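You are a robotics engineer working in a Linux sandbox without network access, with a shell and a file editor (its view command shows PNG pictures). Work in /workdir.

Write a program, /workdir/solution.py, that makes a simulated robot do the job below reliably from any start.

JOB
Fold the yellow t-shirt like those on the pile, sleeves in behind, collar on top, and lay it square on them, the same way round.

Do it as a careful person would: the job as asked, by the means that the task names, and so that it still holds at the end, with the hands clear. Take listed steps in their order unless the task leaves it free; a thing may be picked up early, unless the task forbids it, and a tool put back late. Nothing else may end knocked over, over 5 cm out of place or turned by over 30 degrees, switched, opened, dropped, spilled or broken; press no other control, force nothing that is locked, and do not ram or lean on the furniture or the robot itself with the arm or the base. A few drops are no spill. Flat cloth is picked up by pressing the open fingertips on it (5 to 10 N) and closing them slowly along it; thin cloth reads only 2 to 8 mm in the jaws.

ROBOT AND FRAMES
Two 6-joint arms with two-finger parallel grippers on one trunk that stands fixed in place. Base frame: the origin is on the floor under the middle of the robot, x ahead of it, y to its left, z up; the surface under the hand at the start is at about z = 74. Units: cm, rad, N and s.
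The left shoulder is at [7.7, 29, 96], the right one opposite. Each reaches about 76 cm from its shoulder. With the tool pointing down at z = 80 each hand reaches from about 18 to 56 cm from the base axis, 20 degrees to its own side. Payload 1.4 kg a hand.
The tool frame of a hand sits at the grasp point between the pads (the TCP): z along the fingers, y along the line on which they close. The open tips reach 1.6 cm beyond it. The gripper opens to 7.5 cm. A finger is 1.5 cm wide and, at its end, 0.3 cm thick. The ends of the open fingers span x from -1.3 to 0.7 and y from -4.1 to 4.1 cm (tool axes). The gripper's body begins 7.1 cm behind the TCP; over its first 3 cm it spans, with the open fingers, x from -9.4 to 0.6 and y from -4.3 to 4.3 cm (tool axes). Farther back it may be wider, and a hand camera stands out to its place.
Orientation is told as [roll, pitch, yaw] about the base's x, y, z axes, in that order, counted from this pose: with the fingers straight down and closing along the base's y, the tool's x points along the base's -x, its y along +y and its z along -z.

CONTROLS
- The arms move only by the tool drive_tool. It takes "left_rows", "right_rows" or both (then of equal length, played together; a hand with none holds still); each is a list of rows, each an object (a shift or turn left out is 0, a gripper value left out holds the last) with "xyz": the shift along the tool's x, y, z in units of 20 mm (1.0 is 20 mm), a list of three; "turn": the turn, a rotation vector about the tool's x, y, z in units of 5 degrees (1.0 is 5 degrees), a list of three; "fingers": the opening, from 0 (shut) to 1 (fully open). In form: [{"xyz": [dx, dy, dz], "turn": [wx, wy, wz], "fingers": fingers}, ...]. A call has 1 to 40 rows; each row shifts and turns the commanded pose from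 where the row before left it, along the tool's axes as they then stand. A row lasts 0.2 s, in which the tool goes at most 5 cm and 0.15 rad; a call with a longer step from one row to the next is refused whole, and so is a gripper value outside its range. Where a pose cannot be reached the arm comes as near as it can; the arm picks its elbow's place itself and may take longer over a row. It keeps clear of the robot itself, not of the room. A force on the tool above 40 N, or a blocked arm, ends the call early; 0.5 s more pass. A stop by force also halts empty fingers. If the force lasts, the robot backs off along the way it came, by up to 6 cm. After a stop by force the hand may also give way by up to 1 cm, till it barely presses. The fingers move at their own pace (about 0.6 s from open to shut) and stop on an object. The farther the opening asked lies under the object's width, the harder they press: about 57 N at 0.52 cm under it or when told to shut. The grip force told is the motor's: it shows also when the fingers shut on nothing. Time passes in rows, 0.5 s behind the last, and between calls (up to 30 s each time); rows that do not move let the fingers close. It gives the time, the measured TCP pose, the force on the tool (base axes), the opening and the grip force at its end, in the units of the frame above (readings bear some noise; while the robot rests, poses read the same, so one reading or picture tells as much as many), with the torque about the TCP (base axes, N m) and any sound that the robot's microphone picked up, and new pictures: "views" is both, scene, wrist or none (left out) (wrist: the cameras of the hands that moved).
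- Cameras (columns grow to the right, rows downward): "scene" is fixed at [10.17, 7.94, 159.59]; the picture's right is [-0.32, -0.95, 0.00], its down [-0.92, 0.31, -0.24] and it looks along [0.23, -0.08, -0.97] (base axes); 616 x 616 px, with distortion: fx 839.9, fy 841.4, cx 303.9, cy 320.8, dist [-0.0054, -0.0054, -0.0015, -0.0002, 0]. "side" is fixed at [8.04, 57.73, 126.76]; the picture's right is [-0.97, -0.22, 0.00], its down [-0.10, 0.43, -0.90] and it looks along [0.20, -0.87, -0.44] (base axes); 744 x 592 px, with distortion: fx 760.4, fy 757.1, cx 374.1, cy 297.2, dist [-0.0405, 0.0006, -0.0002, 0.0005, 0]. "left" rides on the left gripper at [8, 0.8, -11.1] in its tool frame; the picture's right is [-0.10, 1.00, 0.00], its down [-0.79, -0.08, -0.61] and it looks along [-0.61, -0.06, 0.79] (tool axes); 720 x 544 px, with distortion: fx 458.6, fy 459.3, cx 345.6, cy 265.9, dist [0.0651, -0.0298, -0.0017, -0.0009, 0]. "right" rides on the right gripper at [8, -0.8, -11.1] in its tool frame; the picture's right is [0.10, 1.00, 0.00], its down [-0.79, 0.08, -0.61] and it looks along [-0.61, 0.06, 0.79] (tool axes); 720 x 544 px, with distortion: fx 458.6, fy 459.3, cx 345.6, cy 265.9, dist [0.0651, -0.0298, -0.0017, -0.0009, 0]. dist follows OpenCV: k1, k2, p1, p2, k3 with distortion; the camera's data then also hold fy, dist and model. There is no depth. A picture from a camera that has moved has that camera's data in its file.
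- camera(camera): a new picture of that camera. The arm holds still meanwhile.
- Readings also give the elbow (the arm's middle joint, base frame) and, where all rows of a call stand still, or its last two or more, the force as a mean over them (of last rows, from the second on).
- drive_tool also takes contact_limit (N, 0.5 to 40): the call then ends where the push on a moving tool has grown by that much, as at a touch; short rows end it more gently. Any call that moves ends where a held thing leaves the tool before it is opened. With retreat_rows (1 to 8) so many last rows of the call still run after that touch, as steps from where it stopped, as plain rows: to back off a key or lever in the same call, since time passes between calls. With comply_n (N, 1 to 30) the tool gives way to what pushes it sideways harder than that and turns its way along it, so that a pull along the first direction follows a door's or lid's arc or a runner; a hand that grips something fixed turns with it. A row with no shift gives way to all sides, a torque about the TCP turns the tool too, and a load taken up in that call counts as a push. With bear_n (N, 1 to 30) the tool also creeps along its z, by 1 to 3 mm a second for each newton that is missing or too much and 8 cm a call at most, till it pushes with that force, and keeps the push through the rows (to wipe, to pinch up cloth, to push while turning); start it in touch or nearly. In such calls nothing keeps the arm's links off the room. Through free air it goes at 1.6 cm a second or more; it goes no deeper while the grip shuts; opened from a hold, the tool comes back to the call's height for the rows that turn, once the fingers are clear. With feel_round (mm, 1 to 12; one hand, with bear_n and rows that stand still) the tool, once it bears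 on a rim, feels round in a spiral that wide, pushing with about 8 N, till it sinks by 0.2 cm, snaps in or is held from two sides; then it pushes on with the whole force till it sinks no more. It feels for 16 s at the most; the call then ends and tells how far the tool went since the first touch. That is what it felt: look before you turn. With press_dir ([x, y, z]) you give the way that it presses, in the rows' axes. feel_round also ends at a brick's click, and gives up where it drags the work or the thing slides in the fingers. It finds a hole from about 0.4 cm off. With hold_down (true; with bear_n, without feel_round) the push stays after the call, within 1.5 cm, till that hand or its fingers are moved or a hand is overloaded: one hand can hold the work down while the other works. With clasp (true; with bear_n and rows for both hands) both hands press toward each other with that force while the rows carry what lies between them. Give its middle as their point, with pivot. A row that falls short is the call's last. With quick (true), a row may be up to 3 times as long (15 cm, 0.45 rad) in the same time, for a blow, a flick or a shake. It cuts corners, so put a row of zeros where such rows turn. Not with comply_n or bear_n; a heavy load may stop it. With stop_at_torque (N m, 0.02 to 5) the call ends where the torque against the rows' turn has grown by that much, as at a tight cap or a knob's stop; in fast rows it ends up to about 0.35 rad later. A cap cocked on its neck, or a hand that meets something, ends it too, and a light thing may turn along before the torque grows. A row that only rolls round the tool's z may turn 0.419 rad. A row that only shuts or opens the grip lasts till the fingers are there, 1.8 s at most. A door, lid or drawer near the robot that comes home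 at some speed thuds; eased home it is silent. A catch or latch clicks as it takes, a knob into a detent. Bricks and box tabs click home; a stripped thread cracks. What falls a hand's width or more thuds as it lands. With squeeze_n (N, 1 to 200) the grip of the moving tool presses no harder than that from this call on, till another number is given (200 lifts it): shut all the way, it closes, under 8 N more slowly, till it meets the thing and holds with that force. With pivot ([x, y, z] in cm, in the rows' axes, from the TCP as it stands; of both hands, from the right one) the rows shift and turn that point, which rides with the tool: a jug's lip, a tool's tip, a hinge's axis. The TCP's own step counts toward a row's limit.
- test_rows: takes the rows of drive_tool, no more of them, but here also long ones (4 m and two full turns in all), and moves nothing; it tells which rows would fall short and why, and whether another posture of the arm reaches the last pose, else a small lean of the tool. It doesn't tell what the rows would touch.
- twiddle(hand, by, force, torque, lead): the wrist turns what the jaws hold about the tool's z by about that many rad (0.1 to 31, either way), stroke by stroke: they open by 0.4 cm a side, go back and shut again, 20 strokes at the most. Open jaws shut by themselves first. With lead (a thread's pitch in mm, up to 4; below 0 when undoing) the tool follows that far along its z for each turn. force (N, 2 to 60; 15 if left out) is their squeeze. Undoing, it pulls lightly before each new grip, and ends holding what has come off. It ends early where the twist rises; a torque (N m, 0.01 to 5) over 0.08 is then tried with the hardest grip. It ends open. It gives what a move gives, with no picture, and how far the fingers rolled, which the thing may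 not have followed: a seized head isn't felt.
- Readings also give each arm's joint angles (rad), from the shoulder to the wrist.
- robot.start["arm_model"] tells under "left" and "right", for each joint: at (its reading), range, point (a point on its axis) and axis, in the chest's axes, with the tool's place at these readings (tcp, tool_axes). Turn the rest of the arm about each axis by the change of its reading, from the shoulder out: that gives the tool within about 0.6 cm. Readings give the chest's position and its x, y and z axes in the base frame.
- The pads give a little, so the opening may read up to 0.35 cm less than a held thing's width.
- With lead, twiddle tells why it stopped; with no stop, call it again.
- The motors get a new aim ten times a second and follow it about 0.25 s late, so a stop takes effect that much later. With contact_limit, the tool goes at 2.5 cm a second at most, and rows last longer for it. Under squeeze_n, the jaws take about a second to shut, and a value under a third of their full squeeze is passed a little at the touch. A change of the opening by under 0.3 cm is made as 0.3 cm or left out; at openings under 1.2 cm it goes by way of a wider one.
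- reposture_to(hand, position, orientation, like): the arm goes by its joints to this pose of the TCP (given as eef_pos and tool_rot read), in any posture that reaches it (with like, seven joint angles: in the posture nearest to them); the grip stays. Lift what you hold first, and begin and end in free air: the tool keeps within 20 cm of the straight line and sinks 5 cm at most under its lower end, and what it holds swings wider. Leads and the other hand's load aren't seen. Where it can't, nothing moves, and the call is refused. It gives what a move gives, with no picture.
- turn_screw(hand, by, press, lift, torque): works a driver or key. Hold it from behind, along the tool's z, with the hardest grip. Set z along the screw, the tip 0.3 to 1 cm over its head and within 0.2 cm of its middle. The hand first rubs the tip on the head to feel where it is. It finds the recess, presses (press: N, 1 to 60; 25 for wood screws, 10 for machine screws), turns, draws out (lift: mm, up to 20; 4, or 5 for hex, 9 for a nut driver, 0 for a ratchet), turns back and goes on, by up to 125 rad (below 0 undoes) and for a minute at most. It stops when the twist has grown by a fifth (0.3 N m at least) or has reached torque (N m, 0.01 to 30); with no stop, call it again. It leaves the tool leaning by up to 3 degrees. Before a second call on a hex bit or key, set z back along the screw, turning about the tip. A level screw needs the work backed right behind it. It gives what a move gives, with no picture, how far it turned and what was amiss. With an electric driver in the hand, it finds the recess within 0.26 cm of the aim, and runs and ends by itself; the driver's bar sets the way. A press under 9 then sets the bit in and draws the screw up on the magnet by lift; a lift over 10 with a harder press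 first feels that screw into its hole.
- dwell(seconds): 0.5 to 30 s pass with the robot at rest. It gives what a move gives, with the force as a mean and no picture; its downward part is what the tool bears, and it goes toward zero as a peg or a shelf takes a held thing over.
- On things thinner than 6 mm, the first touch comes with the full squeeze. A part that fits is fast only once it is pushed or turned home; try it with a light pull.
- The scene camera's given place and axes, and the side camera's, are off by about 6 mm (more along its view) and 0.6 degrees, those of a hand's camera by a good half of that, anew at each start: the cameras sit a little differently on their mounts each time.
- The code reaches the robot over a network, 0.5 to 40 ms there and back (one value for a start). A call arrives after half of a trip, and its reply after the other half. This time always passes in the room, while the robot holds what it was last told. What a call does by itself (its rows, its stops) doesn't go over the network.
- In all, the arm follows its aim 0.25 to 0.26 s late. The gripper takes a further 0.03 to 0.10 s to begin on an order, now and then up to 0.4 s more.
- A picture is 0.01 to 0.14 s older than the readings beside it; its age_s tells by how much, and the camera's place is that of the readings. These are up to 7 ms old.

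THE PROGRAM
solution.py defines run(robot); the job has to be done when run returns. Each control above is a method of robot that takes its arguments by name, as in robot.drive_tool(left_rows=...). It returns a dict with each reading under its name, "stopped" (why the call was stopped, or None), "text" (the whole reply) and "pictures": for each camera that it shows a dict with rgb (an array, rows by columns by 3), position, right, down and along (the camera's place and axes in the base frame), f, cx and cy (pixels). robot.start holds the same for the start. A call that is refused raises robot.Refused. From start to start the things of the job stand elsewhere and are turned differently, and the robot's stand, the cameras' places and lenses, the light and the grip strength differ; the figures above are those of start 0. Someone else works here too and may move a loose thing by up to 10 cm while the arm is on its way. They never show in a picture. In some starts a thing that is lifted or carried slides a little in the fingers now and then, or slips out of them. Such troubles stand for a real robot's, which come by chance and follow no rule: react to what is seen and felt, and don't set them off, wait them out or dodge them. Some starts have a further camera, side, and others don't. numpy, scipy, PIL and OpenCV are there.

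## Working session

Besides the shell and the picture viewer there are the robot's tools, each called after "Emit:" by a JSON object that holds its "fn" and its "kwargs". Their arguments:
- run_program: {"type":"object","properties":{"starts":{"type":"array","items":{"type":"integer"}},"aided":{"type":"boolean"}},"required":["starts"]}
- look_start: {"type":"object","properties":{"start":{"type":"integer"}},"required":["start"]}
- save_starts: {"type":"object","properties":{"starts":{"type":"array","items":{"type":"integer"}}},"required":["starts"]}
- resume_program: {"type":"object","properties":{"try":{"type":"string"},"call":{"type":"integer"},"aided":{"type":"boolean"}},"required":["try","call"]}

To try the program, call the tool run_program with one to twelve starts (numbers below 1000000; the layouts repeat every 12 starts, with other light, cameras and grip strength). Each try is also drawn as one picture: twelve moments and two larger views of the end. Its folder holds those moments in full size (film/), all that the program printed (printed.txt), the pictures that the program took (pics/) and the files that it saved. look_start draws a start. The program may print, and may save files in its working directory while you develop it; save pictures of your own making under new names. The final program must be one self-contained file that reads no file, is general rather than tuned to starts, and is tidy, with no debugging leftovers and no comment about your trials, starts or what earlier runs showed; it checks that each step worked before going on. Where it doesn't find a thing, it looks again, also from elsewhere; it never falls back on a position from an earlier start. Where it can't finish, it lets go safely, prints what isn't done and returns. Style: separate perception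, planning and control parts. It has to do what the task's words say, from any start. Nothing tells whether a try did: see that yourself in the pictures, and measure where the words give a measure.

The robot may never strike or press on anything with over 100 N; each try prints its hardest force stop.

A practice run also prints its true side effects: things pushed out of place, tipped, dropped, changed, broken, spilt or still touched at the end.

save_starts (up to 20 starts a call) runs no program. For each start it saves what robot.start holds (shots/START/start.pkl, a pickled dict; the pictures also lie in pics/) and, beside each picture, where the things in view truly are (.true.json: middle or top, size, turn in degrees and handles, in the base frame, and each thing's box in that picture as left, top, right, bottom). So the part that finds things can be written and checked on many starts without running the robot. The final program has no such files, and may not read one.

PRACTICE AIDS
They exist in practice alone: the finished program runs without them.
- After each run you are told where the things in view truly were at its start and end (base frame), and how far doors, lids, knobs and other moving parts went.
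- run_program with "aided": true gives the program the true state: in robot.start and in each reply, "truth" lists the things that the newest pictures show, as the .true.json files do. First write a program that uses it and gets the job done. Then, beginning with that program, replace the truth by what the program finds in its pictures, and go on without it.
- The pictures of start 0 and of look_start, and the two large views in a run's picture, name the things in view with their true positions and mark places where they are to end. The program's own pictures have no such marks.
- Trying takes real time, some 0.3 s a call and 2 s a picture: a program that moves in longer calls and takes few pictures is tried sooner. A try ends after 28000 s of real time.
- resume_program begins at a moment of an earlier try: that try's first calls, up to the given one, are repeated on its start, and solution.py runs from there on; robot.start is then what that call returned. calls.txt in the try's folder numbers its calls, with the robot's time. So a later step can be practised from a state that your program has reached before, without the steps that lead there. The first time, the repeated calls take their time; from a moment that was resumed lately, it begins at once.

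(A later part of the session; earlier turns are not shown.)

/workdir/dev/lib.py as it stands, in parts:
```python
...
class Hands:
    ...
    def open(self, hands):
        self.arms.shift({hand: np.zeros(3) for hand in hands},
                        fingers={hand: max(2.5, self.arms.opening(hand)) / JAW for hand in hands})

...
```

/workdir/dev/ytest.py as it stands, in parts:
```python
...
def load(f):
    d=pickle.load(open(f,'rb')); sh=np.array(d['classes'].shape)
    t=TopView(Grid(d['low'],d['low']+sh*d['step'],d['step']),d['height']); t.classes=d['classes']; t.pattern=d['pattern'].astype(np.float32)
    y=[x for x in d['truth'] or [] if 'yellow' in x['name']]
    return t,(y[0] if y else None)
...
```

View /workdir/v/a.jpg

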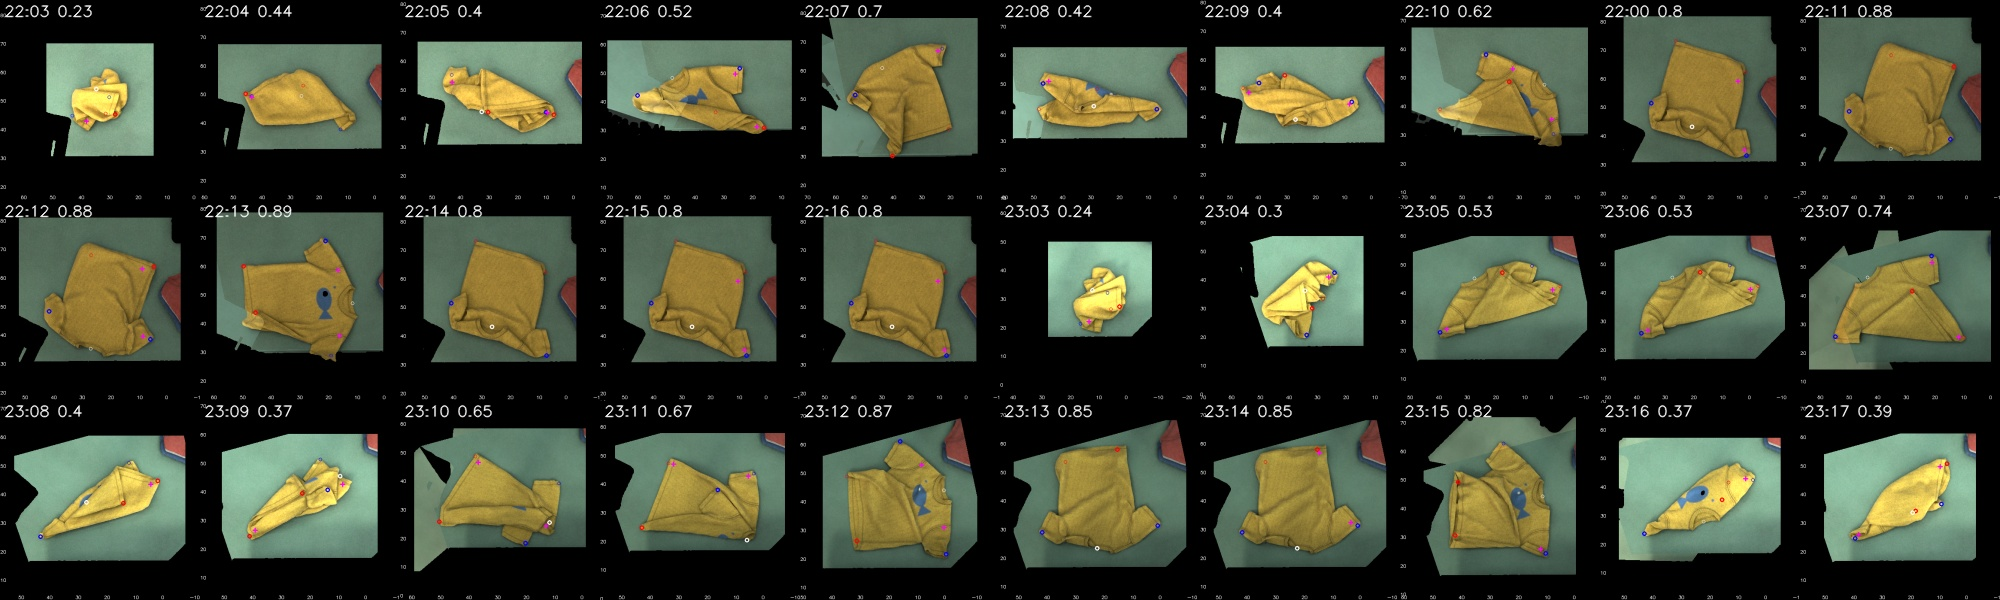

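```bash
cd /workdir && grep -h -E "SURVEY|SEEN|option sh|LAY" runs/080_start14/log.txt | cut -c1-150 | sed -n 10,60p; echo; grep -h -E "SURVEY|SEEN|option sh|LAY" runs/080_start13/log.txt | cut -c1-150 | sed -n 12,22p; echo;  for s in 12 15 16 17 18 20 21 22 23; do grep -h -A8 FLAT runs/080_start$s/log.txt | grep -E "FLAT|SEEN|option sh" | cut -c1-150; done
```

```text
  SEEN None (47.1,17.0,220) 0.25 -1
  LAY ends (25.5,13.5,0) 0.5
  SURVEY 6 area 864 t 188.8 cpu 26 real 468
  SEEN ('(27.9,12.2,37) folds[(140, 6.8)] misfit 0.51', -1) (27.6,12.7,36) 0.15 -1
  option shoulders 17.6 -145 1.0
  LAY side (30.0,21.0,330) 6.7
  SURVEY 7 area 775 t 232.8 cpu 32 real 652
  SEEN ('(44.9,18.9,53) folds[(356, 5.5)] misfit 1.09', -1) (37.9,8.5,49) 0.63 1
  LAY apex (25.5,7.5,0) 1.3
  SURVEY 8 area 764 t 280.0 cpu 37 real 822
  SEEN ('(27.2,7.4,44) folds[(141, 4.5)] misfit 0.43', -1) (26.7,7.7,44) 0.11 -1
  option shoulders 10.8 -136 1.01
  LAY side (30.0,21.0,330) 6.7
  SURVEY 9 area 1014 t 324.9 cpu 42 real 970
  SEEN ('(43.1,13.8,44) folds[(234, 13.1)] misfit 0.79', 1) (42.7,13.4,46) 0.12 1
  option shoulders 26.4 45 1.0
  LAY side (30.0,21.0,330) 6.7
  SURVEY 10 area 960 t 369.7 cpu 47 real 1116
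  SEEN ('(44.2,14.5,51) folds[(2, 11.3)] misfit 1.11', 1) (41.7,9.5,46) 0.2 1
  option shoulders 27.9 51 1.09
  LAY side (30.0,21.0,330) 6.7
  SURVEY 11 area 863 t 417.9 cpu 53 real 1275
  SEEN ('(39.7,9.3,56) folds[(198, 10.6)] misfit 1.29', 1) (39.1,8.4,39) 0.21 1
  option shoulders 7.4 43 1.08
  LAY apex (25.5,7.5,0) 1.3
  SURVEY 12 area 877 t 461.2 cpu 57 real 1423
  LAY tip (25.5,33.0,300)
  SURVEY 13 area 617 t 492.5 cpu 60 real 1520
  SEEN None (28.6,9.6,52) 0.4 1
  LAY tip (31.5,24.0,300)
  SURVEY 14 area 478 t 524.5 cpu 63 real 1599
  SEEN None (40.1,-6.8,39) 0.37 -1
  LAY ends (25.5,13.5,0) 0.5
  SURVEY 15 area 873 t 565.5 cpu 67 real 1723
  SEEN ('(30.9,13.1,40) folds[(140, 6.9)] misfit 0.59', -1) (32.1,10.2,20) 0.34 -1
  LAY side (30.0,21.0,330) 6.7
  SURVEY 16 area 978 t 608.6 cpu 73 real 1846
  SEEN ('(41.4,13.9,49) folds[(201, 13.9)] misfit 1.08', 1) (39.1,14.3,43) 0.45 1
  LAY side (30.0,21.0,330) 6.7
  SURVEY 17 area 1081 t 652.3 cpu 79 real 1975
  SEEN ('(45.0,14.0,46) folds[(12, 14.4)] misfit 0.91', 1) (43.9,11.4,51) 0.35 1
  LAY side (30.0,21.0,330) 6.7
  SURVEY 18 area 982 t 694.6 cpu 84 real 2104
  SEEN ('(42.4,11.1,51) folds[(194, 14.0)] misfit 1.00', 1) (42.1,10.3,52) 0.25 1
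  option shoulders 25.4 53 1.02
  LAY side (30.0,21.0,330) 6.7
  SURVEY 19 area 983 t 737.2 cpu 88 real 2254
  SEEN ('(43.3,11.8,49) folds[(206, 12.8)] misfit 0.90', 1) (42.8,11.1,51) 0.26 1
  option shoulders 29.4 51 1.03
  LAY side (30.0,21.0,330) 6.7
  SURVEY 20 area 1017 t 779.8 cpu 93 real 2376

  SURVEY 6 area 879 t 198.4 cpu 26 real 528
  SEEN ('(31.6,15.7,42) folds[(137, 7.5)] misfit 0.54', -1) (31.4,15.8,40) 0.11 -1
  option shoulders 30.7 -141 1.0
  LAY side (30.0,21.0,330) 7.2
  SURVEY 7 area 1064 t 242.6 cpu 33 real 708
  SEEN ('(41.4,15.5,56) folds[(97, 15.2)] misfit 0.67', 1) (41.1,14.6,54) 0.24 1
  option shoulders 31.4 55 1.02
  LAY hem (25.5,12.0,0) 0.9
  LAY tip (25.5,33.0,300)
  SURVEY 8 area 424 t 305.4 cpu 40 real 962
  SEEN None (43.7,25.4,185) 0.35 -1

  FLAT (40.3,0.9,179) folds[] misfit 0.66 [17. 32.] None
  SEEN ('(40.1,0.5,181) folds[(67, 17.6)] misfit 0.81', -1) (39.5,1.1,236) 0.38 -1
  FLAT (41.6,0.6,176) folds[] misfit 0.48 [31.  5.] None
  SEEN ('(41.6,1.8,169) folds[(274, 13.3)] misfit 0.75', -1) (42.0,-1.3,177) 0.28 -1
  FLAT (41.5,1.3,179) folds[] misfit 0.70 [40.  1.] None
  FLAT (42.2,-0.6,182) folds[] misfit 0.31 [20. 63.] None
  FLAT (40.9,4.8,159) folds[] misfit 2.11 [38.  0.] None
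  SEEN ('(38.3,1.6,174) folds[(12, 10.0)] misfit 1.16', -1) (44.8,5.5,274) 0.33 -1
  FLAT (41.9,5.4,181) folds[] misfit 0.72 [25.  0.] None
  SEEN ('(42.0,6.5,178) folds[(272, 13.0)] misfit 0.73', -1) (43.0,3.9,179) 0.35 -1
  FLAT (41.0,6.7,178) folds[] misfit 0.68 [29.  6.] None
  SEEN ('(41.0,7.6,175) folds[(270, 13.7)] misfit 0.69', -1) (48.2,3.1,85) 0.37 -1
  FLAT (41.7,4.8,176) folds[] misfit 0.91 [29. 28.] None
  FLAT (37.5,-3.3,171) folds[] misfit 2.03 [39. 40.] None
  SEEN ('(36.5,-3.8,171) folds[(4, 10.8)] misfit 0.72', -1) (44.2,-0.8,269) 0.35 -1
  FLAT (41.8,2.1,181) folds[] misfit 0.58 [48. 21.] None
  FLAT (40.5,0.5,182) folds[] misfit 1.72 [46.  9.] None
  FLAT (37.0,-1.3,246) folds[] misfit 2.37 [0. 0.] None
  FLAT (41.5,-0.0,172) folds[] misfit 0.70 [51. 50.] None
  FLAT (40.0,-0.2,168) folds[] misfit 1.03 [60. 33.] None
  FLAT (42.6,1.5,180) folds[] misfit 0.83 [50. 51.] None
  FLAT (42.7,1.6,183) folds[] misfit 0.39 [51. 50.] None
  FLAT (44.9,10.3,172) folds[] misfit 2.02 [55.  9.] None
  SEEN ('(43.6,9.7,175) folds[(3, 11.2)] misfit 0.94', -1) (49.7,-2.2,181) 0.35 -1
  FLAT (44.7,10.2,182) folds[] misfit 0.80 [16.  6.] None
  SEEN ('(44.4,9.5,184) folds[(41, 15.8)] misfit 1.01', -1) (45.9,10.9,180) 0.29 -1
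  FLAT (44.5,9.7,179) folds[] misfit 1.65 [19. 14.] None
  FLAT (43.3,8.7,172) folds[] misfit 1.92 [35. 46.] None
  SEEN ('(42.1,9.1,171) folds[(4, 10.9)] misfit 0.63', -1) (48.0,-1.6,176) 0.35 -1
  FLAT (44.0,8.7,178) folds[] misfit 1.99 [42. 40.] None
  SEEN ('(43.0,8.6,176) folds[(2, 11.3)] misfit 0.72', -1) (49.2,-1.1,183) 0.34 -1
  FLAT (39.8,4.9,190) folds[] misfit 0.39 [27. 21.] None
  FLAT (42.6,7.1,180) folds[] misfit 0.77 [41. 37.] None
  FLAT (46.2,9.4,189) folds[] misfit 1.73 [24. 56.] None
  FLAT (47.5,8.7,185) folds[] misfit 1.37 [33. 28.] None
  FLAT (48.1,6.5,178) folds[] misfit 0.28 [48. 50.] None
  FLAT (51.2,23.0,162) folds[] misfit 0.82 [36. 37.] None
  SEEN ('(51.4,23.5,161) folds[(256, 15.9)] misfit 0.74', -1) (54.2,26.4,144) 0.26 -1
  FLAT (51.9,24.1,166) folds[] misfit 1.80 [50.  8.] None
  SEEN ('(49.9,24.8,163) folds[(355, 10.9)] misfit 1.07', -1) (51.8,10.3,161) 0.34 -1
  FLAT (39.9,22.1,188) folds[] misfit 1.37 [31. 55.] None
  SEEN ('(40.2,21.0,188) folds[(104, 12.5)] misfit 0.97', -1) (41.0,19.1,172) 0.35 -1
```

```bash
cd /workdir && for s in 14 13 16 18 21; do echo == $s; grep -h -E "LAY (side|hem|should|apex|ends)|GAP|HELD.*," runs/080_start$s/log.txt | tr '\n' ' ' | sed 's/LAY/\n/g' | sed 's/  */ /g' | cut -c1-120; done; grep -n -m1 -A22 "LAY side" runs/080_start14/log.txt | cut -c1-200
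```

```text
== 14
 
 ends (25.5,13.5,0) 0.5 HELD [0.22, 0.22] 39.9 GAP 39.9 50.5 
 side (30.0,21.0,330) 6.7 HELD [0.25, 0.19] 21.7 GAP 21.7 26.2 
 apex (25.5,7.5,0) 1.3 HELD [0.28, 0.19] 35.6 GAP 35.6 46.0 
 side (30.0,21.0,330) 6.7 HELD [0.22, 0.15] 22.0 GAP 22.0 29.1 
 side (30.0,21.0,330) 6.7 HELD [0.22, 0.19] 23.7 GAP 23.7 29.6 
 side (30.0,21.0,330) 6.7 HELD [0.28, 0.19] 20.8 GAP 20.8 24.3 
 apex (25.5,7.5,0) 1.3 HELD [0.19, 0.19] 34.8 GAP 34.8 44.1 
 ends (25.5,13.5,0) 0.5 HELD [0.22, 0.22] 39.3 GAP 39.3 47.5 
 side (30.0,21.0,330) 6.7 HELD [0.22, 0.15] 22.2 GAP 22.2 27.0 
 side (30.0,21.0,330) 6.7 HELD [0.19, 0.19] 25.6 GAP 25.6 27.7 
 side (30.0,21.0,330) 6.7 HELD [0.47, 0.28] 22.4 GAP 22.4 24.6 
 side (30.0,21.0,330) 6.7 HELD [0.28, 0.19] 24.4 GAP 24.4 28.1 
 side (30.0,21.0,330) 6.7 HELD [0.28, 0.31] 23.4 GAP 23.4 27.0 
 side (30.0,21.0,330) 6.7 HELD [0.28, 0.28] 24.6 GAP 24.6 28.2 
 apex (25.5,7.5,0) 1.3 HELD [0.25, 0.19] 39.5 GAP 39.5 48.2 
== 13
 
 ends (25.5,15.0,0) 0.6 HELD [0.18, 0.28] 36.8 GAP 36.8 47.8 
 side (30.0,21.0,330) 7.2 HELD [0.25, 0.18] 21.9 GAP 21.9 28.0 
 hem (25.5,12.0,0) 0.9 HELD [0.3, 0.18] 20.8 GAP 20.8 25.7 
 ends (25.5,15.0,0) 0.6 HELD [0.44, 0.18] 29.2 GAP 29.2 37.1 
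 apex (25.5,10.5,0) 1.4 HELD [0.23, 0.18] 25.5 GAP 25.5 33.9 
 shoulders (28.5,12.0,0) 3.1 HELD [0.23, 0.18] 22.8 GAP 22.8 26.3 
 shoulders (28.5,12.0,0) 3.1 HELD [0.16, 0.21] 23.2 GAP 23.2 29.2 HELD [0.41, 0.39] 11.6 
 ends (25.5,15.0,0) 0.6 HELD [0.23, 0.3] 35.0 GAP 35.0 44.4 
 apex (25.5,9.0,0) 1.3 HELD [0.28, 0.23] 32.3 GAP 32.3 48.0 
 ends (25.5,15.0,0) 0.6 HELD [0.28, 0.28] 35.5 GAP 35.5 45.0 
 shoulders (28.5,10.5,0) 3.1 HELD [0.21, 0.18] 23.1 GAP 23.1 30.2 
== 16
 
 ends (30.0,6.0,350) 0.7 HELD [0.22, 0.2] 38.2 GAP 38.2 47.8 
 side (25.5,-3.0,0) 7.9 HELD [0.22, 0.17] 26.6 GAP 26.6 32.8 
 shoulders (28.5,0.0,0) 2.4 
 shoulders (28.5,0.0,0) 2.4 HELD [0.17, 0.22] 22.3 GAP 22.3 29.3 
 hem (25.5,1.5,0) 0.7 HELD [0.2, 0.22] 22.8 GAP 22.8 28.5 
 shoulders (28.5,0.0,0) 2.4 HELD [0.27, 0.2] 23.1 GAP 23.1 28.8 
 hem (25.5,1.5,0) 0.7 HELD [0.27, 0.17] 19.6 GAP 19.6 25.5 
 shoulders (28.5,0.0,0) 2.4 HELD [0.28, 0.2] 22.5 GAP 22.5 30.7 
 apex (27.0,0.0,0) 1.4 HELD [0.27, 0.22] 26.9 GAP 26.9 35.0 
 apex (27.0,0.0,0) 1.4 HELD [0.14, 0.25] 27.4 GAP 27.4 33.3 
 shoulders (28.5,0.0,0) 2.4 HELD [0.21, 0.29] 23.4 GAP 23.4 30.3 
 apex (27.0,0.0,0) 1.4 HELD [0.27, 0.22] 23.8 GAP 23.8 31.2 
== 18
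 
 ends (30.0,16.5,0) 1.2 HELD [0.29, 0.27] 34.4 GAP 34.4 40.6 
 hem (30.0,12.0,0) 1.1 HELD [0.15, 0.27] 24.4 GAP 24.4 28.9 
 shoulders (33.0,10.5,0) 3.4 HELD [0.2, 0.29] 21.7 GAP 21.7 28.9 
 hem (30.0,12.0,0) 1.1 HELD [0.19, 0.26] 19.3 GAP 19.3 24.2 
 shoulders (33.0,10.5,0) 3.4 HELD [0.2, 0.26] 22.1 GAP 22.1 27.0 
 hem (30.0,12.0,0) 1.1 HELD [0.19, 0.19] 23.5 GAP 23.5 30.8 
 shoulders (33.0,10.5,0) 3.4 HELD [0.22, 0.22] 21.9 GAP 21.9 28.0 
 apex (31.5,15.0,350) 3.0 HELD [0.24, 0.26] 24.6 GAP 24.6 35.4 
 apex (30.0,10.5,0) 2.2 HELD [0.2, 0.37] 32.4 GAP 32.4 39.6 
 ends (30.0,16.5,0) 1.2 HELD [0.29, 0.29] 33.1 GAP 33.1 44.2 
 shoulders (33.0,10.5,0) 3.4 HELD [0.2, 0.24] 23.4 GAP 23.4 29.1 
 hem (30.0,12.0,0) 1.1 HELD [0.24, 0.22] 23.8 GAP 23.8 29.8 
 shoulders (33.0,10.5,0) 3.4 HELD [0.22, 0.24] 21.8 GAP 21.8 27.9 
 hem (30.0,12.0,0) 1.1 HELD [0.19, 0.15] 21.2 GAP 21.2 27.4 
 shoulders (33.0,10.5,0) 3.4 HELD [0.19, 0.19] 22.6 GAP 22.6 29.6 
== 21
 
 ends (31.5,12.0,0) 1.1 HELD [0.19, 0.27] 33.3 GAP 33.3 40.7 
 hem (31.5,9.0,0) 1.2 HELD [0.19, 0.15] 23.0 GAP 23.0 31.4 
 side (28.5,3.0,0) 7.8 HELD [0.27, 0.26] 22.4 GAP 22.4 29.9 
 shoulders (34.5,7.5,0) 3.4 HELD [0.22, 0.2] 22.9 GAP 22.9 30.2 
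 hem (31.5,9.0,0) 1.2 HELD [0.2, 0.26] 21.1 GAP 21.1 27.2 
 shoulders (34.5,7.5,0) 3.4 HELD [0.22, 0.31] 20.7 GAP 20.7 29.4 
 hem (31.5,9.0,0) 1.2 HELD [0.24, 0.24] 24.0 GAP 24.0 30.3 
 apex (30.0,6.0,0) 3.1 HELD [0.27, 0.27] 21.7 GAP 21.7 30.4 
 apex (31.5,6.0,0) 2.3 HELD [0.24, 0.29] 32.8 GAP 32.8 44.6 
 ends (31.5,12.0,0) 1.1 HELD [0.36, 0.15] 32.7 GAP 32.7 40.1 
 side (39.0,46.5,300) 13.6 HELD [0.19, 0.2] 26.3 GAP 26.3 33.6 
 shoulders (34.5,7.5,0) 3.4 HELD [0.2, 0.22] 22.7 GAP 22.7 27.1 
122:  LAY side (30.0,21.0,330) 6.7
123-  pinch {'left': (array([45.7,  0.3]), 10.0, array([-27., -40.])), 'right': (array([24.8, -5.5]), 20.0, array([13., 20.]))} 2.2
124-t=196.8 (12s) l:[47.3 -0.4 78.4] e[ 0.3 0.5 -0.4] 2.0d F[-4. 2. 0.] w3.47 r:[25.7 -7.6 78.4] e[-0.1 -0.6 -0.3] 2.0d F[-1. -1. -0.] w3.32  
125-t=197.6 (1s) l:[47. -0.6 78.6] e[ 0.  0.3 -0.1] 0.6d F[-4. 2. 0.] w3.47 r:[25.8 -7.4 78.4] e[-0. -0.4 -0.3] 1.5d F[-2. -2. 0.] w3.32  
126-  close left [0.4 0.4] 0.35
127-  close right [0.1 0. ] 0.57
128-t=198.9 (5s) l:[47. -0.6 76.7] e[-0.1 0.4 0.1] 0.6d F[-1. 0. 1.] w3.47  
129-t=203.1 (13s) l:[45.8 -0.9 74.3] e[ 0.1 -0.9 -0. ] 3.5d F[ 4. -0. 8.] w0.22  
130-t=204.3 (11s) r:[26.1 -6.6 76.6] e[-0.1 -0.7 -0.3] 1.5d F[-2. -1. 1.] w3.32  
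131-t=208.5 (39s) r:[25.1 -5.6 74.4] e[ 0.3 -0.6 -0. ] 1.9d F[-2. -5. 21.] w0.19  
132-  HELD [0.25, 0.19] 21.7
133-t=214.9 (39s) l:[ 70.6  9.8 116.9] e[-0. -0.1 -0.7] 2.0d F[-5. 2. -1.] w0.22 r:[ 59.1 -8.4 117.6] e[-0.4 0.2 -0.6] 2.0d F[-2. -0. -1.] w0.19  
134-t=215.7 (4s) l:[ 71.  10.5 117.1] e[ 0.1 0.1 -0.5] 1.3d F[-5. 2. -2.] w0.22 r:[ 59.2 -8.8 117.4] e[ 0.  0.2 -0.7] 1.6d F[3. 3. 2.] w0.19  
135-t=216.4 (3s) l:[ 71.3 10.7 117.3] e[ 0.1 -0.2 -0.3] 1.3d F[-6. -0. -3.] w0.22 r:[ 58.8 -9.2 117.5] e[ 0.  0.3 -0.6] 1.4d F[5. 3. 1.] w0.19  
136-t=217.2 (4s) l:[ 71.7 10.9 117.4] e[ 0.1 -0.5 -0.1] 1.9d F[-6. -1. -2.] w0.22 r:[ 58.6 -9.7 117.6] e[ 0.1 0.4 -0.5] 1.2d F[5. 3. 2.] w0.19  
137-t=218.1 (4s) l:[ 71.9 11.1 117.4] e[ 0. -0.7 -0.1] 2.0d F[-4. -2. -0.] w0.22 r:[ 58.3 -10. 117.8] e[ 0.1 0.6 -0.4] 1.1d F[6. 4. 2.] w0.19  
138-  GAP 21.7 26.2
139-t=224.1 (31s) l:[36. 31.6 75. ] e[-0.2 -0.2 -0.2] 2.0d F[-2. -1. 4.] w0.22 r:[24.9 10.4 75.6] e[0.7 0.1 0.3] 2.0d F[-1. -1. 1.] w0.19  
140-t=225.1 (5s) l:[36.5 31.9 75.1] e[ 0.3 0.1 -0.1] 0.6d F[-0. -1. 1.] w2.54 r:[24.2 9.7 75.2] e[-0.1 -0.6 -0.2] 0.9d F[-1. -0. 1.] w2.48  
141-t=227.4 (9s) l:[36.1 35.3 81.3] e[ 0.6 0.1 -0.3] 0.8d F[-0. -1. -2.] w2.54 r:[23.6 10. 81.2] e[ 0.1 -0.4 -0.5] 0.7d F[ 1. -0. -2.] w2.48  
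142-STEP spread t 227.4 call 161
143-t=232.8 (4s) l:[28.5 44.3 99.7] e[ 0.5 0.3 -0.3] 0.7d F[ 0. 0. -2.] w7.47 r:[ 28.6 -44.2 100.6] e[ 0.5 -0.2 0.5] 1.4d F[-2. 1. -1.] w7.47  
144-  T [[23.3, 5.0, 74.2], [44.4, -4.1, 75.2], [62.3, 6.1, 74.2], [35.3, 34.7, 74.4]] [49.5, 22.3, 74.2] 0.63 78.4
```

```bash
cd /workdir && cat tools/pick.py; python3 tools/pick.py 4 480 46 080_13:14 080_13:15 080_13:16 080_13:18 080_20:07 080_20:08 080_20:09 080_21:21; grep -h -E "FLAP|STRIP|HALVE|PACKET|PILE|HELD|weak" runs/080_start13/log.txt | sed -n 9,26p; grep -h -E "FLAP|STRIP|HALVE|PACKET|PILE|pinch" runs/080_start20/log.txt | sed -n 1,16p
```

```text
"""pick.py cols width size run_start:no ..."""
import sys,glob; sys.path.insert(0,'/workdir/tools')
from tops import *
T=[];L=[]
for a in sys.argv[4:]:
    r,k=a.split(':'); r=r if '_' in r else r+'_start*'; r=r.replace('_','_start') if 'start' not in r else r
    o,lab=render(glob.glob(f'/workdir/runs/{r}/top{int(k):02d}.pkl')[0],float(sys.argv[3])); T.append(o); L.append(a+' '+lab)
sheet(T,int(sys.argv[1]),int(sys.argv[2]),'/workdir/v/a.jpg',L)
  HELD [0.3] 0.0
  HELD [0.44, 0.18] 29.2
  HELD [0.23, 0.18] 25.5
  HELD [0.23, 0.18] 22.8
  HELD [0.16, 0.21] 23.2
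  FLAP [-13.   14.1]
  HELD [0.21] 0.0
  FLAP [-13.  -14.1]
  HELD [0.37] 0.0
  FLAP [ 6.8 22.2]
  HELD [0.16] 0.0
  FLAP [  8.4 -19.7]
  HELD [0.3] 0.0
  STRIP (42.9,12.7,181) size [36.2 18.2] h0.6 fill 0.85 stray 0.6
  HELD [0.41, 0.39] 11.6
  HALVE (30.1,11.8,1) held [12.8  0.6] hem [ 1.4 -1.7] 20.3
  PILE (33.1,-22.6,358) size [18.1 16.6] h5.0 fill 0.95 stray 0.2
  PACKET (46.4,11.0,0) size [17.1 20.6] h1.5 fill 0.92 stray 0.5 [-1.4  0.7]
  PILE (47.3,-26.2,354) size [18.8 17. ] h5.0 fill 0.94 stray 0.3
  pinch {'left': (array([31.4, 12.8]), 0.0, array([0., 0.]))} 0.02
  pinch {'left': (array([47.8, 26.1]), 0.0, array([0., 0.]))} 0.01
  pinch {'left': (array([62.7, 22.8]), 10.0, array([ 18., -15.])), 'right': (array([35.2, -3.1]), 0.0, array([0., 0.]))} 0.32
  pinch {'left': (array([26.3, 34.9]), 0.0, array([-17.,   5.])), 'right': (array([41.3, 14.6]), -10.0, array([-2., 36.]))} 0.65
  FLAP [-13.   14.1]
  pinch {'right': (array([54.7, -4.7]), 0.0, array([24.,  4.]))} 0.18
  FLAP [-13.  -14.1]
  pinch {'left': (array([50.6, 19. ]), 0.0, array([0., 0.]))} 0.01
  FLAP [ 3.3 18.8]
  pinch {'left': (array([ 39.4, -12. ]), 50.0, array([-24., -42.]))} 4.33
  FLAP [ 10.  -19.8]
  pinch {'left': (array([27. , 20.6]), 0.0, array([-18.,  -3.]))} 0.12
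  STRIP (40.3,5.3,191) size [37.5 18.2] h0.6 fill 0.76 stray 1.2
  pinch {'right': (array([24.4,  0.6]), 20.0, array([-7., 10.]))} 0.86
  pinch {'left': (array([48.2,  0.3]), 0.0, array([ -2., -12.]))} 0.15
```

View /workdir/v/a.jpg

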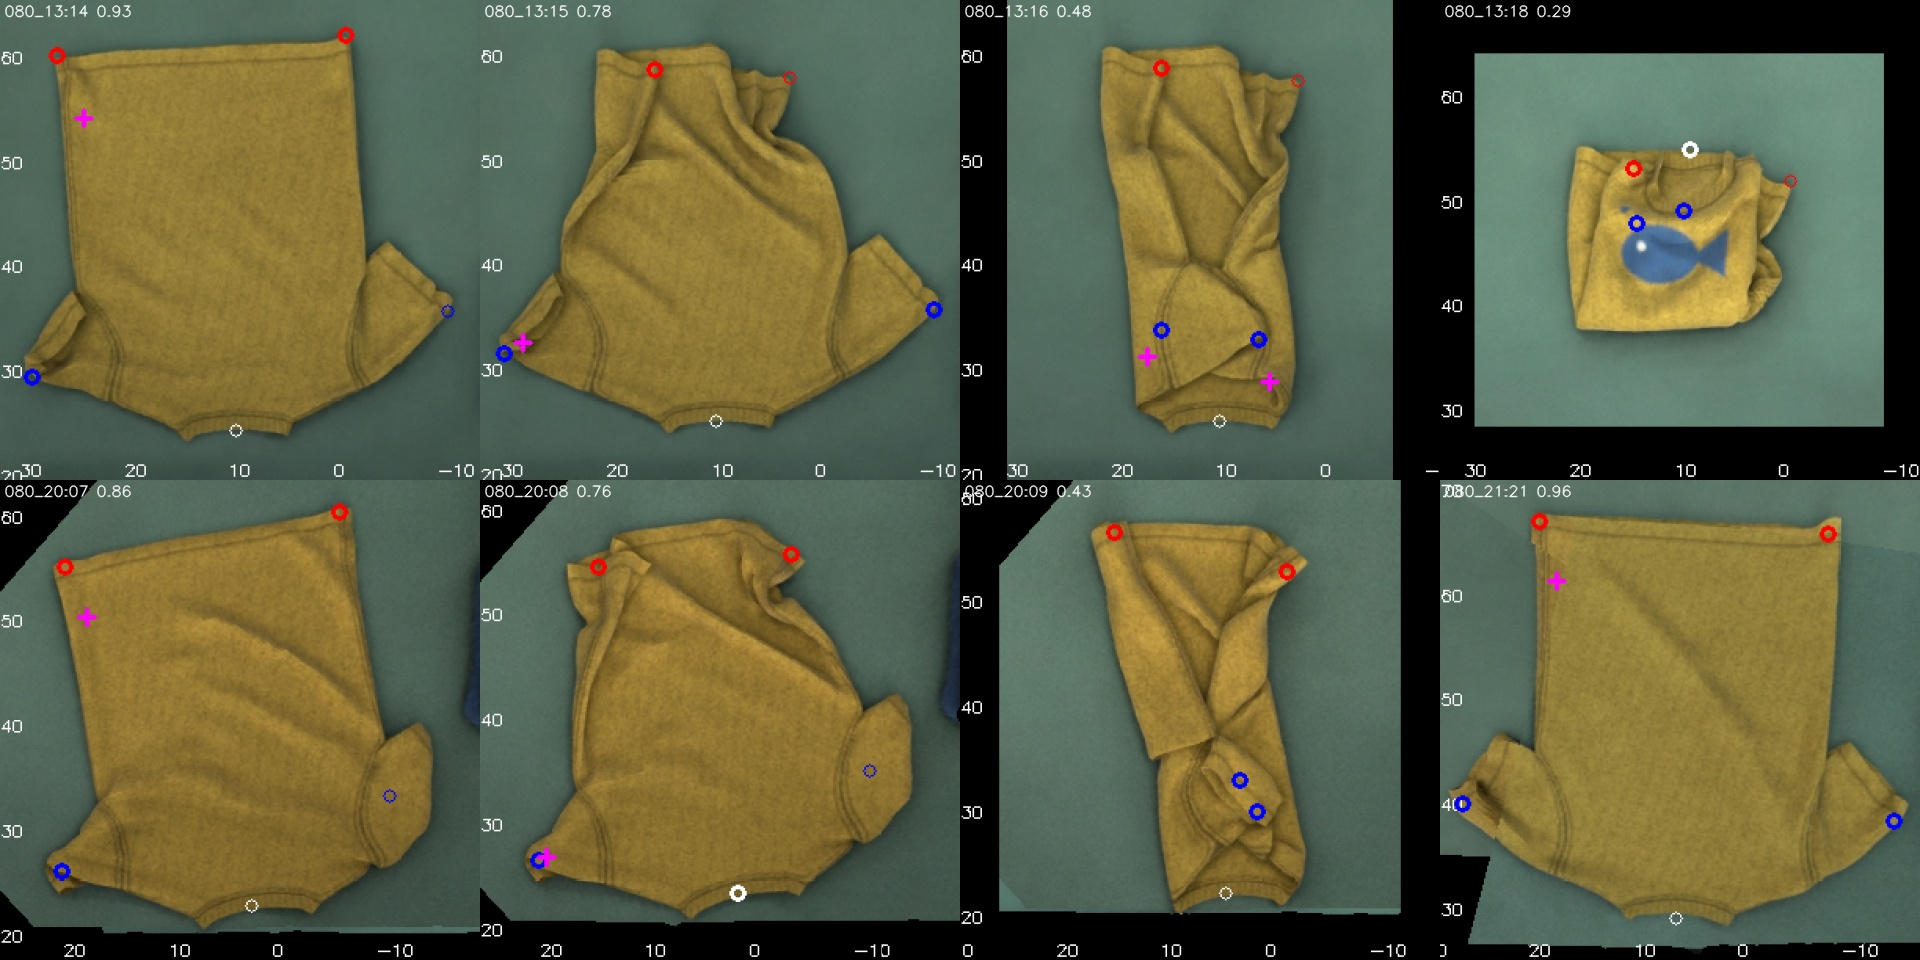

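```bash
cd /workdir && python3 - <<'E'
import json,glob
f=sorted(glob.glob('shots/1/**/*.true.json',recursive=True))
for g in f[:4]:
    d=json.load(open(g))
    for t in (d if isinstance(d,list) else d.get('things',d)):
        if 'red' in str(t.get('name','')) or 'yellow' in str(t.get('name','')): print(g,{k:v for k,v in t.items()})
E
cat src/c3_pile.py; grep -h -E "PILE|PACKET|FINAL|STRIP" runs/07[3-9]_*/log.txt; grep -h PILE runs/080*/log.txt
```

```text
shots/1/pics/000_left.true.json {'name': 'yellow t-shirt', 'centre': [38.3, 8.4, 76.2], 'corners': [[27.0, 12.5, 75.0], [40.0, -0.7, 77.3], [49.2, 7.9, 74.9], [35.2, 18.7, 75.3]], 'top_z': 80.1, 'own_corners': [[33.2, 3.2, 75.7], [33.1, 6.4, 74.1], [38.9, 5.5, 74.1], [31.7, 18.0, 74.1]], 'lies_open': 0.23, 'neck': [41.5, 10.4, 74.4], 'box': [19, 35, 257, 276]}
shots/1/pics/000_left.true.json {'name': 'folded red t-shirt', 'centre': [33.9, -22.0, 79.1], 'size': [18.0, 19.9, 2.0], 'yaw': -93.0, 'tilt': 0, 'foot_top_z': [78.1, 80.1]}
shots/1/pics/000_right.true.json {'name': 'yellow t-shirt', 'centre': [38.3, 8.4, 76.2], 'corners': [[27.0, 12.5, 75.0], [40.0, -0.7, 77.3], [49.2, 7.9, 74.9], [35.2, 18.7, 75.3]], 'top_z': 80.1, 'own_corners': [[33.2, 3.2, 75.7], [33.1, 6.4, 74.1], [38.9, 5.5, 74.1], [31.7, 18.0, 74.1]], 'lies_open': 0.23, 'neck': [41.5, 10.4, 74.4], 'box': [348, 70, 612, 303]}
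shots/1/pics/000_right.true.json {'name': 'folded red t-shirt', 'centre': [33.9, -22.0, 79.1], 'size': [18.0, 19.9, 2.0], 'yaw': -93.0, 'tilt': 0, 'foot_top_z': [78.1, 80.1], 'box': [-37, -25, 181, 264]}
shots/1/pics/000_scene.true.json {'name': 'yellow t-shirt', 'centre': [38.3, 8.4, 76.2], 'corners': [[27.0, 12.5, 75.0], [40.0, -0.7, 77.3], [49.2, 7.9, 74.9], [35.2, 18.7, 75.3]], 'top_z': 80.1, 'own_corners': [[33.2, 3.2, 75.7], [33.1, 6.4, 74.1], [38.9, 5.5, 74.1], [31.7, 18.0, 74.1]], 'lies_open': 0.23, 'neck': [41.5, 10.4, 74.4], 'box': [122, 404, 357, 586]}
shots/1/pics/000_scene.true.json {'name': 'folded red t-shirt', 'centre': [33.9, -22.0, 79.1], 'size': [18.0, 19.9, 2.0], 'yaw': -93.0, 'tilt': 0, 'foot_top_z': [78.1, 80.1], 'box': [-17, 149, 99, 348]}
shots/1/pics/000_side.true.json {'name': 'yellow t-shirt', 'centre': [38.3, 8.4, 76.2], 'corners': [[27.0, 12.5, 75.0], [40.0, -0.7, 77.3], [49.2, 7.9, 74.9], [35.2, 18.7, 75.3]], 'top_z': 80.1, 'own_corners': [[33.2, 3.2, 75.7], [33.1, 6.4, 74.1], [38.9, 5.5, 74.1], [31.7, 18.0, 74.1]], 'lies_open': 0.23, 'neck': [41.5, 10.4, 74.4], 'box': [396, 418, 617, 589]}
shots/1/pics/000_side.true.json {'name': 'folded red t-shirt', 'centre': [33.9, -22.0, 79.1], 'size': [18.0, 19.9, 2.0], 'yaw': -93.0, 'tilt': 0, 'foot_top_z': [78.1, 80.1]}


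# ======================================================================================
# Perception: folded shirts
# ======================================================================================

@dataclass
class Packet(Frame):
    """The rectangle round a folded shirt, headed from its middle to its collar; height is that of its outline."""
    size: np.ndarray
    height: float
    filled: float = 1.0      # the share of the rectangle that the cloth covers
    stray: float = 0.0       # how far cloth sticks out of it

    @classmethod
    def around(cls, top, turn):
        """The tightest rectangle round the cloth, headed about that way."""
        def box(angle):
            frame = Frame(top.centre, angle)
            edge = frame.to_local(top.edge)
            low, high = np.percentile(edge, [3, 97], axis=0)
            return cls(frame.to_table((low + high) / 2), angle, high - low, top.height,
                       top.area / np.prod(high - low), np.maximum(edge - high, low - edge).max())
        return max(map(box, turn + np.radians(np.arange(-45, 45))), key=lambda packet: packet.filled)

    def corners(self, margin=0.0):
        return self.to_table((self.size / 2 + margin) * np.array([(1, 1), (1, -1), (-1, -1), (-1, 1)]))


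@dataclass
class Hem(Frame):
    """The end of the strip that is left when the sides are folded in: its middle, headed outward, and its width."""
    width: float

    def seen_in(self, view):
        """Corrects this guess by those of the edges that the view shows against bare table."""
        grid = Grid.around(self.origin, 18, 0.15)
        classes = view.from_above(grid, 0.6)[0]

        def edge(frame, starts, toward, guess):
            steps = guess + np.arange(-6, 7, 0.15)
            lines = grid.read(classes, frame.to_table(np.array(starts)[:, None] + np.outer(steps, toward)))
            ends = (lines[:, :-5] == YELLOW) & (lines[:, 1:-4] != YELLOW) & (lines[:, 5:] == TABLE)
            found = [steps[1:-4][end][-1] for end in ends if end.any()]
            return np.median(found) if len(found) > 1 else guess

        end = edge(self, [(0, aside) for aside in range(-5, 6)], (1, 0), 0.0)
        left, right = (edge(self, [(end - back, 0) for back in range(3, 8)], (0, side), self.width / 2) for side in (1, -1))
        return Hem(self.to_table((end, (left - right) / 2)), self.turn, left + right)


def find_patch(views, colour, height, allowed):
    """Roughly where most views show that colour, among the allowed cells of the room; None where they do not."""
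    grid, votes = Room.GRID, 0
    for view in views:
        steep = unit(view.position - above(grid.points(), height))[..., 2] > 0.4
        votes = votes + (ndimage.binary_opening(view.from_above(grid, height)[0] == colour) & steep & allowed)
    patch = largest_part(votes > 0.25 * votes.max())
    return grid.place(np.argwhere(patch).mean(0)) if grid.area(patch) > 30 else None


def top_of_stack(views, colour, near):
    """The top view of a folded shirt at an unknown height: that at which views from several sides agree."""
    coarse = Grid.around(near, 22, 0.3)

    def discord(height):
        classes = np.array([view.from_above(coarse, height)[0] for view in views])
        cloth, bare = (classes == colour).any(0), ((classes != colour) & (classes > UNKNOWN)).any(0)
        return (cloth & bare).sum() / (cloth.sum() + 1)

    heights = np.arange(1.0, 14.0, 0.5)
    top = TopView(Grid.around(near, 24, 0.15), heights[np.argmin([discord(height) for height in heights])], colour)
    for view in views:
        top.add(view)
    return top.finish()


def collar_evidence(top, packet):
    """How much darker than the rest the seams make the place where that packet would have its collar."""
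    local = packet.to_local(top.points)
    inner = top.grid.read(top.depth, top.points) > 1.0
    neck = length(local - [packet.size[0] / 2 - 1, 0]) < 5.5
    seams = np.minimum(top.grid.read(top.pattern, top.points), 0) ** 2
    return seams[inner & neck].mean() / (seams[inner & ~neck].mean() + 1e-6)


def pile_in(top):
    """The pile's top shirt, headed to its collar."""
    square = Packet.around(top, 0.0)
    return max((Packet.around(top, square.turn + quarter * np.pi / 2) for quarter in range(4)),
               key=lambda packet: collar_evidence(top, packet))
  STRIP (43.0,-0.5,185) size [38.  17.8] h0.6 fill 0.95 stray 0.9
  PILE (29.1,-39.2,1) size [18.5 17.4] h5.5 fill 0.94 stray 0.2
  PACKET (46.8,-0.3,7) size [18.8 19.4] h1.5 fill 0.94 stray 0.3 [-1.4  0.9]
  FINAL (29.2,-41.5,7) size [18.8 20.9] h8.0 fill 0.91 stray 0.4 [ 0.1 -2.3] 6.0
  PACKET (46.9,-0.2,6) size [18.8 19.5] h1.5 fill 0.94 stray 0.3 TRIAL 5.5 3.8 0.3 6
  PACKET (46.9,-0.2,6) size [18.8 19.5] h1.5 fill 0.93 stray 0.4 TRIAL 5.5 3.8 0.3 6
  PACKET (47.3,-1.0,9) size [19.3 19.2] h1.5 fill 0.91 stray 0.2 TRIAL 4 2.6 0.2 6
  PACKET (47.9,-1.9,9) size [19.3 19.8] h1.5 fill 0.90 stray 0.3 TRIAL 7 3.8 0.15 9
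  PACKET (46.9,-0.2,6) size [18.8 19.5] h1.5 fill 0.93 stray 0.4 TRIAL 5.5 3.2 0.3 6 0.3
  PACKET (47.1,-1.2,12) size [19.4 19.1] h1.5 fill 0.92 stray 0.2 TRIAL 4 3.2 0.15 6 0.3
  PACKET (47.3,-1.8,9) size [18.9 20.1] h1.5 fill 0.90 stray 0.6 TRIAL 7 3.8 0.45 6 0.3
  PACKET (46.9,-0.2,6) size [18.8 19.5] h1.5 fill 0.93 stray 0.4 TRIAL 5.5 3.2 0.2 6 0.2
  PACKET (46.9,-0.2,6) size [18.8 19.5] h1.5 fill 0.93 stray 0.4 TRIAL 5.5 4.7 0.2 6 0.2
  PACKET (47.3,-0.4,10) size [19.2 19.2] h1.5 fill 0.93 stray 0.6 TRIAL 5.5 5.3 0.2 6 0.2
  STRIP (43.7,-0.8,182) size [36.7 20. ] h0.6 fill 0.90 stray 0.5
  PACKET (48.0,-1.9,5) size [19.1 21.3] h1.5 fill 0.90 stray 0.7 TRIAL 5.5 4.7 0.2 6 0.2
  PACKET (47.5,-2.5,9) size [19.7 20.8] h1.5 fill 0.89 stray 0.5 TRIAL 5.5 5.3 0.2 6 0.2
  STRIP (43.0,-0.5,185) size [38.  17.8] h0.6 fill 0.95 stray 0.9
  PILE (29.5,-39.7,2) size [19.2 17.9] h4.5 fill 0.94 stray 0.3
  PACKET (46.7,-0.6,4) size [18.5 19.2] h1.5 fill 0.94 stray 0.3 [-1.7  0.3]
  FINAL (29.2,-39.2,2) size [17.4 19.7] h9.5 fill 0.92 stray 0.3 [-0.2  0.5] 0.0 edges 1.4 [-1.8  0.4]
  PILE (37.3,-35.5,342) size [18.5 16.8] h5.5 fill 0.94 stray 0.2
  PILE (33.2,-22.5,359) size [18.3 16.7] h5.0 fill 0.94 stray 0.3
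  PILE (33.1,-22.6,358) size [18.1 16.6] h5.0 fill 0.95 stray 0.2
  PILE (30.8,-24.9,6) size [18.5 16.9] h5.5 fill 0.94 stray 0.4
  PILE (39.6,-31.9,330) size [18.5 16.9] h5.0 fill 0.94 stray 0.3
  PILE (35.7,-36.6,6) size [18.9 17.2] h5.0 fill 0.93 stray 0.2
  PILE (29.5,-39.9,2) size [18.6 17.5] h5.0 fill 0.94 stray 0.2
  PILE (49.5,-23.6,339) size [18.6 16.7] h5.0 fill 0.95 stray 0.3
  PILE (32.4,-25.8,359) size [18.4 16.9] h5.5 fill 0.94 stray 0.3
  PILE (47.3,-26.2,354) size [18.8 17. ] h5.0 fill 0.94 stray 0.3
  PILE (42.9,-26.2,2) size [18.4 16.8] h5.0 fill 0.94 stray 0.2
  PILE (51.2,-7.7,29) size [18.3 16.8] h5.0 fill 0.94 stray 0.4
  PILE (58.8,-9.2,63) size [18.1 17. ] h5.0 fill 0.94 stray 0.2
```

```bash
cd /workdir && grep -l FLAP runs/*/log.txt | tr '\n' ' '; for r in $(grep -l "FLAP" runs/*/log.txt | xargs -n1 dirname); do echo; echo $r $(grep -h -o -E "hems.append\(cls\([^;]*|FLAP_LINE = [0-9.]+" $r/solution.py | head -2| tr '\n' ' ' | cut -c1-120) $(grep -h STRIP $r/log.txt | head -2| cut -c1-70); done 2>/dev/null | grep -v '^$' | tail -40
```

```text
runs/051_start0/log.txt runs/051_start3/log.txt runs/051_start4/log.txt runs/051_start7/log.txt runs/051_start9/log.txt runs/052_start1/log.txt runs/052_start4/log.txt runs/052_start5/log.txt runs/052_start6/log.txt runs/066_start5/log.txt runs/067_start5/log.txt runs/068_start5/log.txt runs/069_start5/log.txt runs/078_start5/log.txt runs/080_start12/log.txt runs/080_start13/log.txt runs/080_start17/log.txt runs/080_start20/log.txt runs/080_start21/log.txt runs/051_start0 FLAP_LINE = 8.6 STRIP (33.2,4.5,88) size [36.7 17.3] h1.0 fill 0.95 stray 0.6 STRIP (43.9,-1.9,175) size [37.4 16.7] h1.0 fill 0.88 stray 1.0
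runs/051_start3 FLAP_LINE = 8.6
runs/051_start4 FLAP_LINE = 8.6
runs/051_start7 FLAP_LINE = 8.6
runs/051_start9 FLAP_LINE = 8.6 STRIP (41.2,12.6,93) size [38.1 18.3] h1.0 fill 0.95 stray 0.5
runs/052_start1 FLAP_LINE = 8.7 STRIP (45.4,13.2,183) size [39.3 20.1] h0.6 fill 0.86 stray 1.1
runs/052_start4 FLAP_LINE = 8.7 STRIP (42.7,0.3,182) size [37.7 20.7] h0.6 fill 0.92 stray 0.8
runs/052_start5 FLAP_LINE = 8.7 STRIP (43.7,-0.4,181) size [38.8 19. ] h0.6 fill 0.91 stray 0.7
runs/052_start6 FLAP_LINE = 8.7 STRIP (48.8,7.6,171) size [37.2 21.6] h0.6 fill 0.92 stray 1.1
runs/066_start5 FLAP_LINE = 8.3 hems.append(cls(SIDE_AT_HEM.on(side), 2.4)) STRIP (42.8,-0.2,183) size [37.4 19. ] h0.6 fill 0.91 stray 0.6
runs/067_start5 FLAP_LINE = 8.3 hems.append(cls(SIDE_AT_HEM.on(side), FLAP_LINE + 0.8, 1.7)) STRIP (42.8,-0.1,181) size [37.4 19.4] h0.6 fill 0.92 stray 0.5
runs/068_start5 FLAP_LINE = 8.3 hems.append(cls(SIDE_AT_HEM.on(side), FLAP_LINE + 0.8, 1.7)) STRIP (42.9,-0.1,184) size [37.7 18.3] h0.6 fill 0.95 stray 0.6
runs/069_start5 FLAP_LINE = 8.3 hems.append(cls(SIDE_AT_HEM.on(side), FLAP_LINE + 0.8, 1.7)) STRIP (42.9,-0.5,185) size [38. 17.8] h0.6 fill 0.96 stray 0.9
runs/078_start5 FLAP_LINE = 8.3 hems.append(cls(SIDE_AT_HEM.on(side), FLAP_LINE + 0.8, 1.7)) STRIP (43.7,-0.8,182) size [36.7 20. ] h0.6 fill 0.90 stray 0.5
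runs/080_start12 FLAP_LINE = 8.3 hems.append(cls(SIDE_AT_HEM.on(side), FLAP_LINE + 1.2, 1.7))
runs/080_start13 FLAP_LINE = 8.3 hems.append(cls(SIDE_AT_HEM.on(side), FLAP_LINE + 1.2, 1.7)) STRIP (42.9,12.7,181) size [36.2 18.2] h0.6 fill 0.85 stray 0.6
runs/080_start17 FLAP_LINE = 8.3 hems.append(cls(SIDE_AT_HEM.on(side), FLAP_LINE + 1.2, 1.7))
runs/080_start20 FLAP_LINE = 8.3 hems.append(cls(SIDE_AT_HEM.on(side), FLAP_LINE + 1.2, 1.7)) STRIP (40.3,5.3,191) size [37.5 18.2] h0.6 fill 0.76 stray 1.2
runs/080_start21 FLAP_LINE = 8.3 hems.append(cls(SIDE_AT_HEM.on(side), FLAP_LINE + 1.2, 1.7))
```

```bash
cd /workdir && python3 - <<'E'
import re,glob,subprocess
ids=[]
for d in ['051_start0','051_start9','052_start1','052_start4','052_start5','052_start6','066_start5','067_start5','068_start5','069_start5','078_start5']:
    n=None; seq=[]; on=False
    for l in open(f'runs/{d}/log.txt'):
        m=re.search(r'SURVEY (\d+)',l)
        if m: n=int(m[1])
        if 'FLAP' in l and n not in seq: seq.append(n)
        if 'STRIP' in l: seq.append(n); break
    print(d,seq); ids+=[d.replace('start','')+f':{k}' for k in seq]
open('/tmp/ids','w').write(' '.join(ids))
E
python3 tools/pick.py 8 250 48 $(cat /tmp/ids)
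```

```text
051_start0 [12, 13]
051_start9 [12, 15, 16]
052_start1 [11, 12, 13, 14]
052_start4 [9, 10, 11, 12, 13]
052_start5 [10, 11, 12, 13, 14]
052_start6 [8, 9, 10, 11, 12]
066_start5 [1, 2, 3]
067_start5 [1, 2, 3]
068_start5 [1, 2, 3]
069_start5 [1, 2, 3, 4]
078_start5 [11, 12, 13]
```

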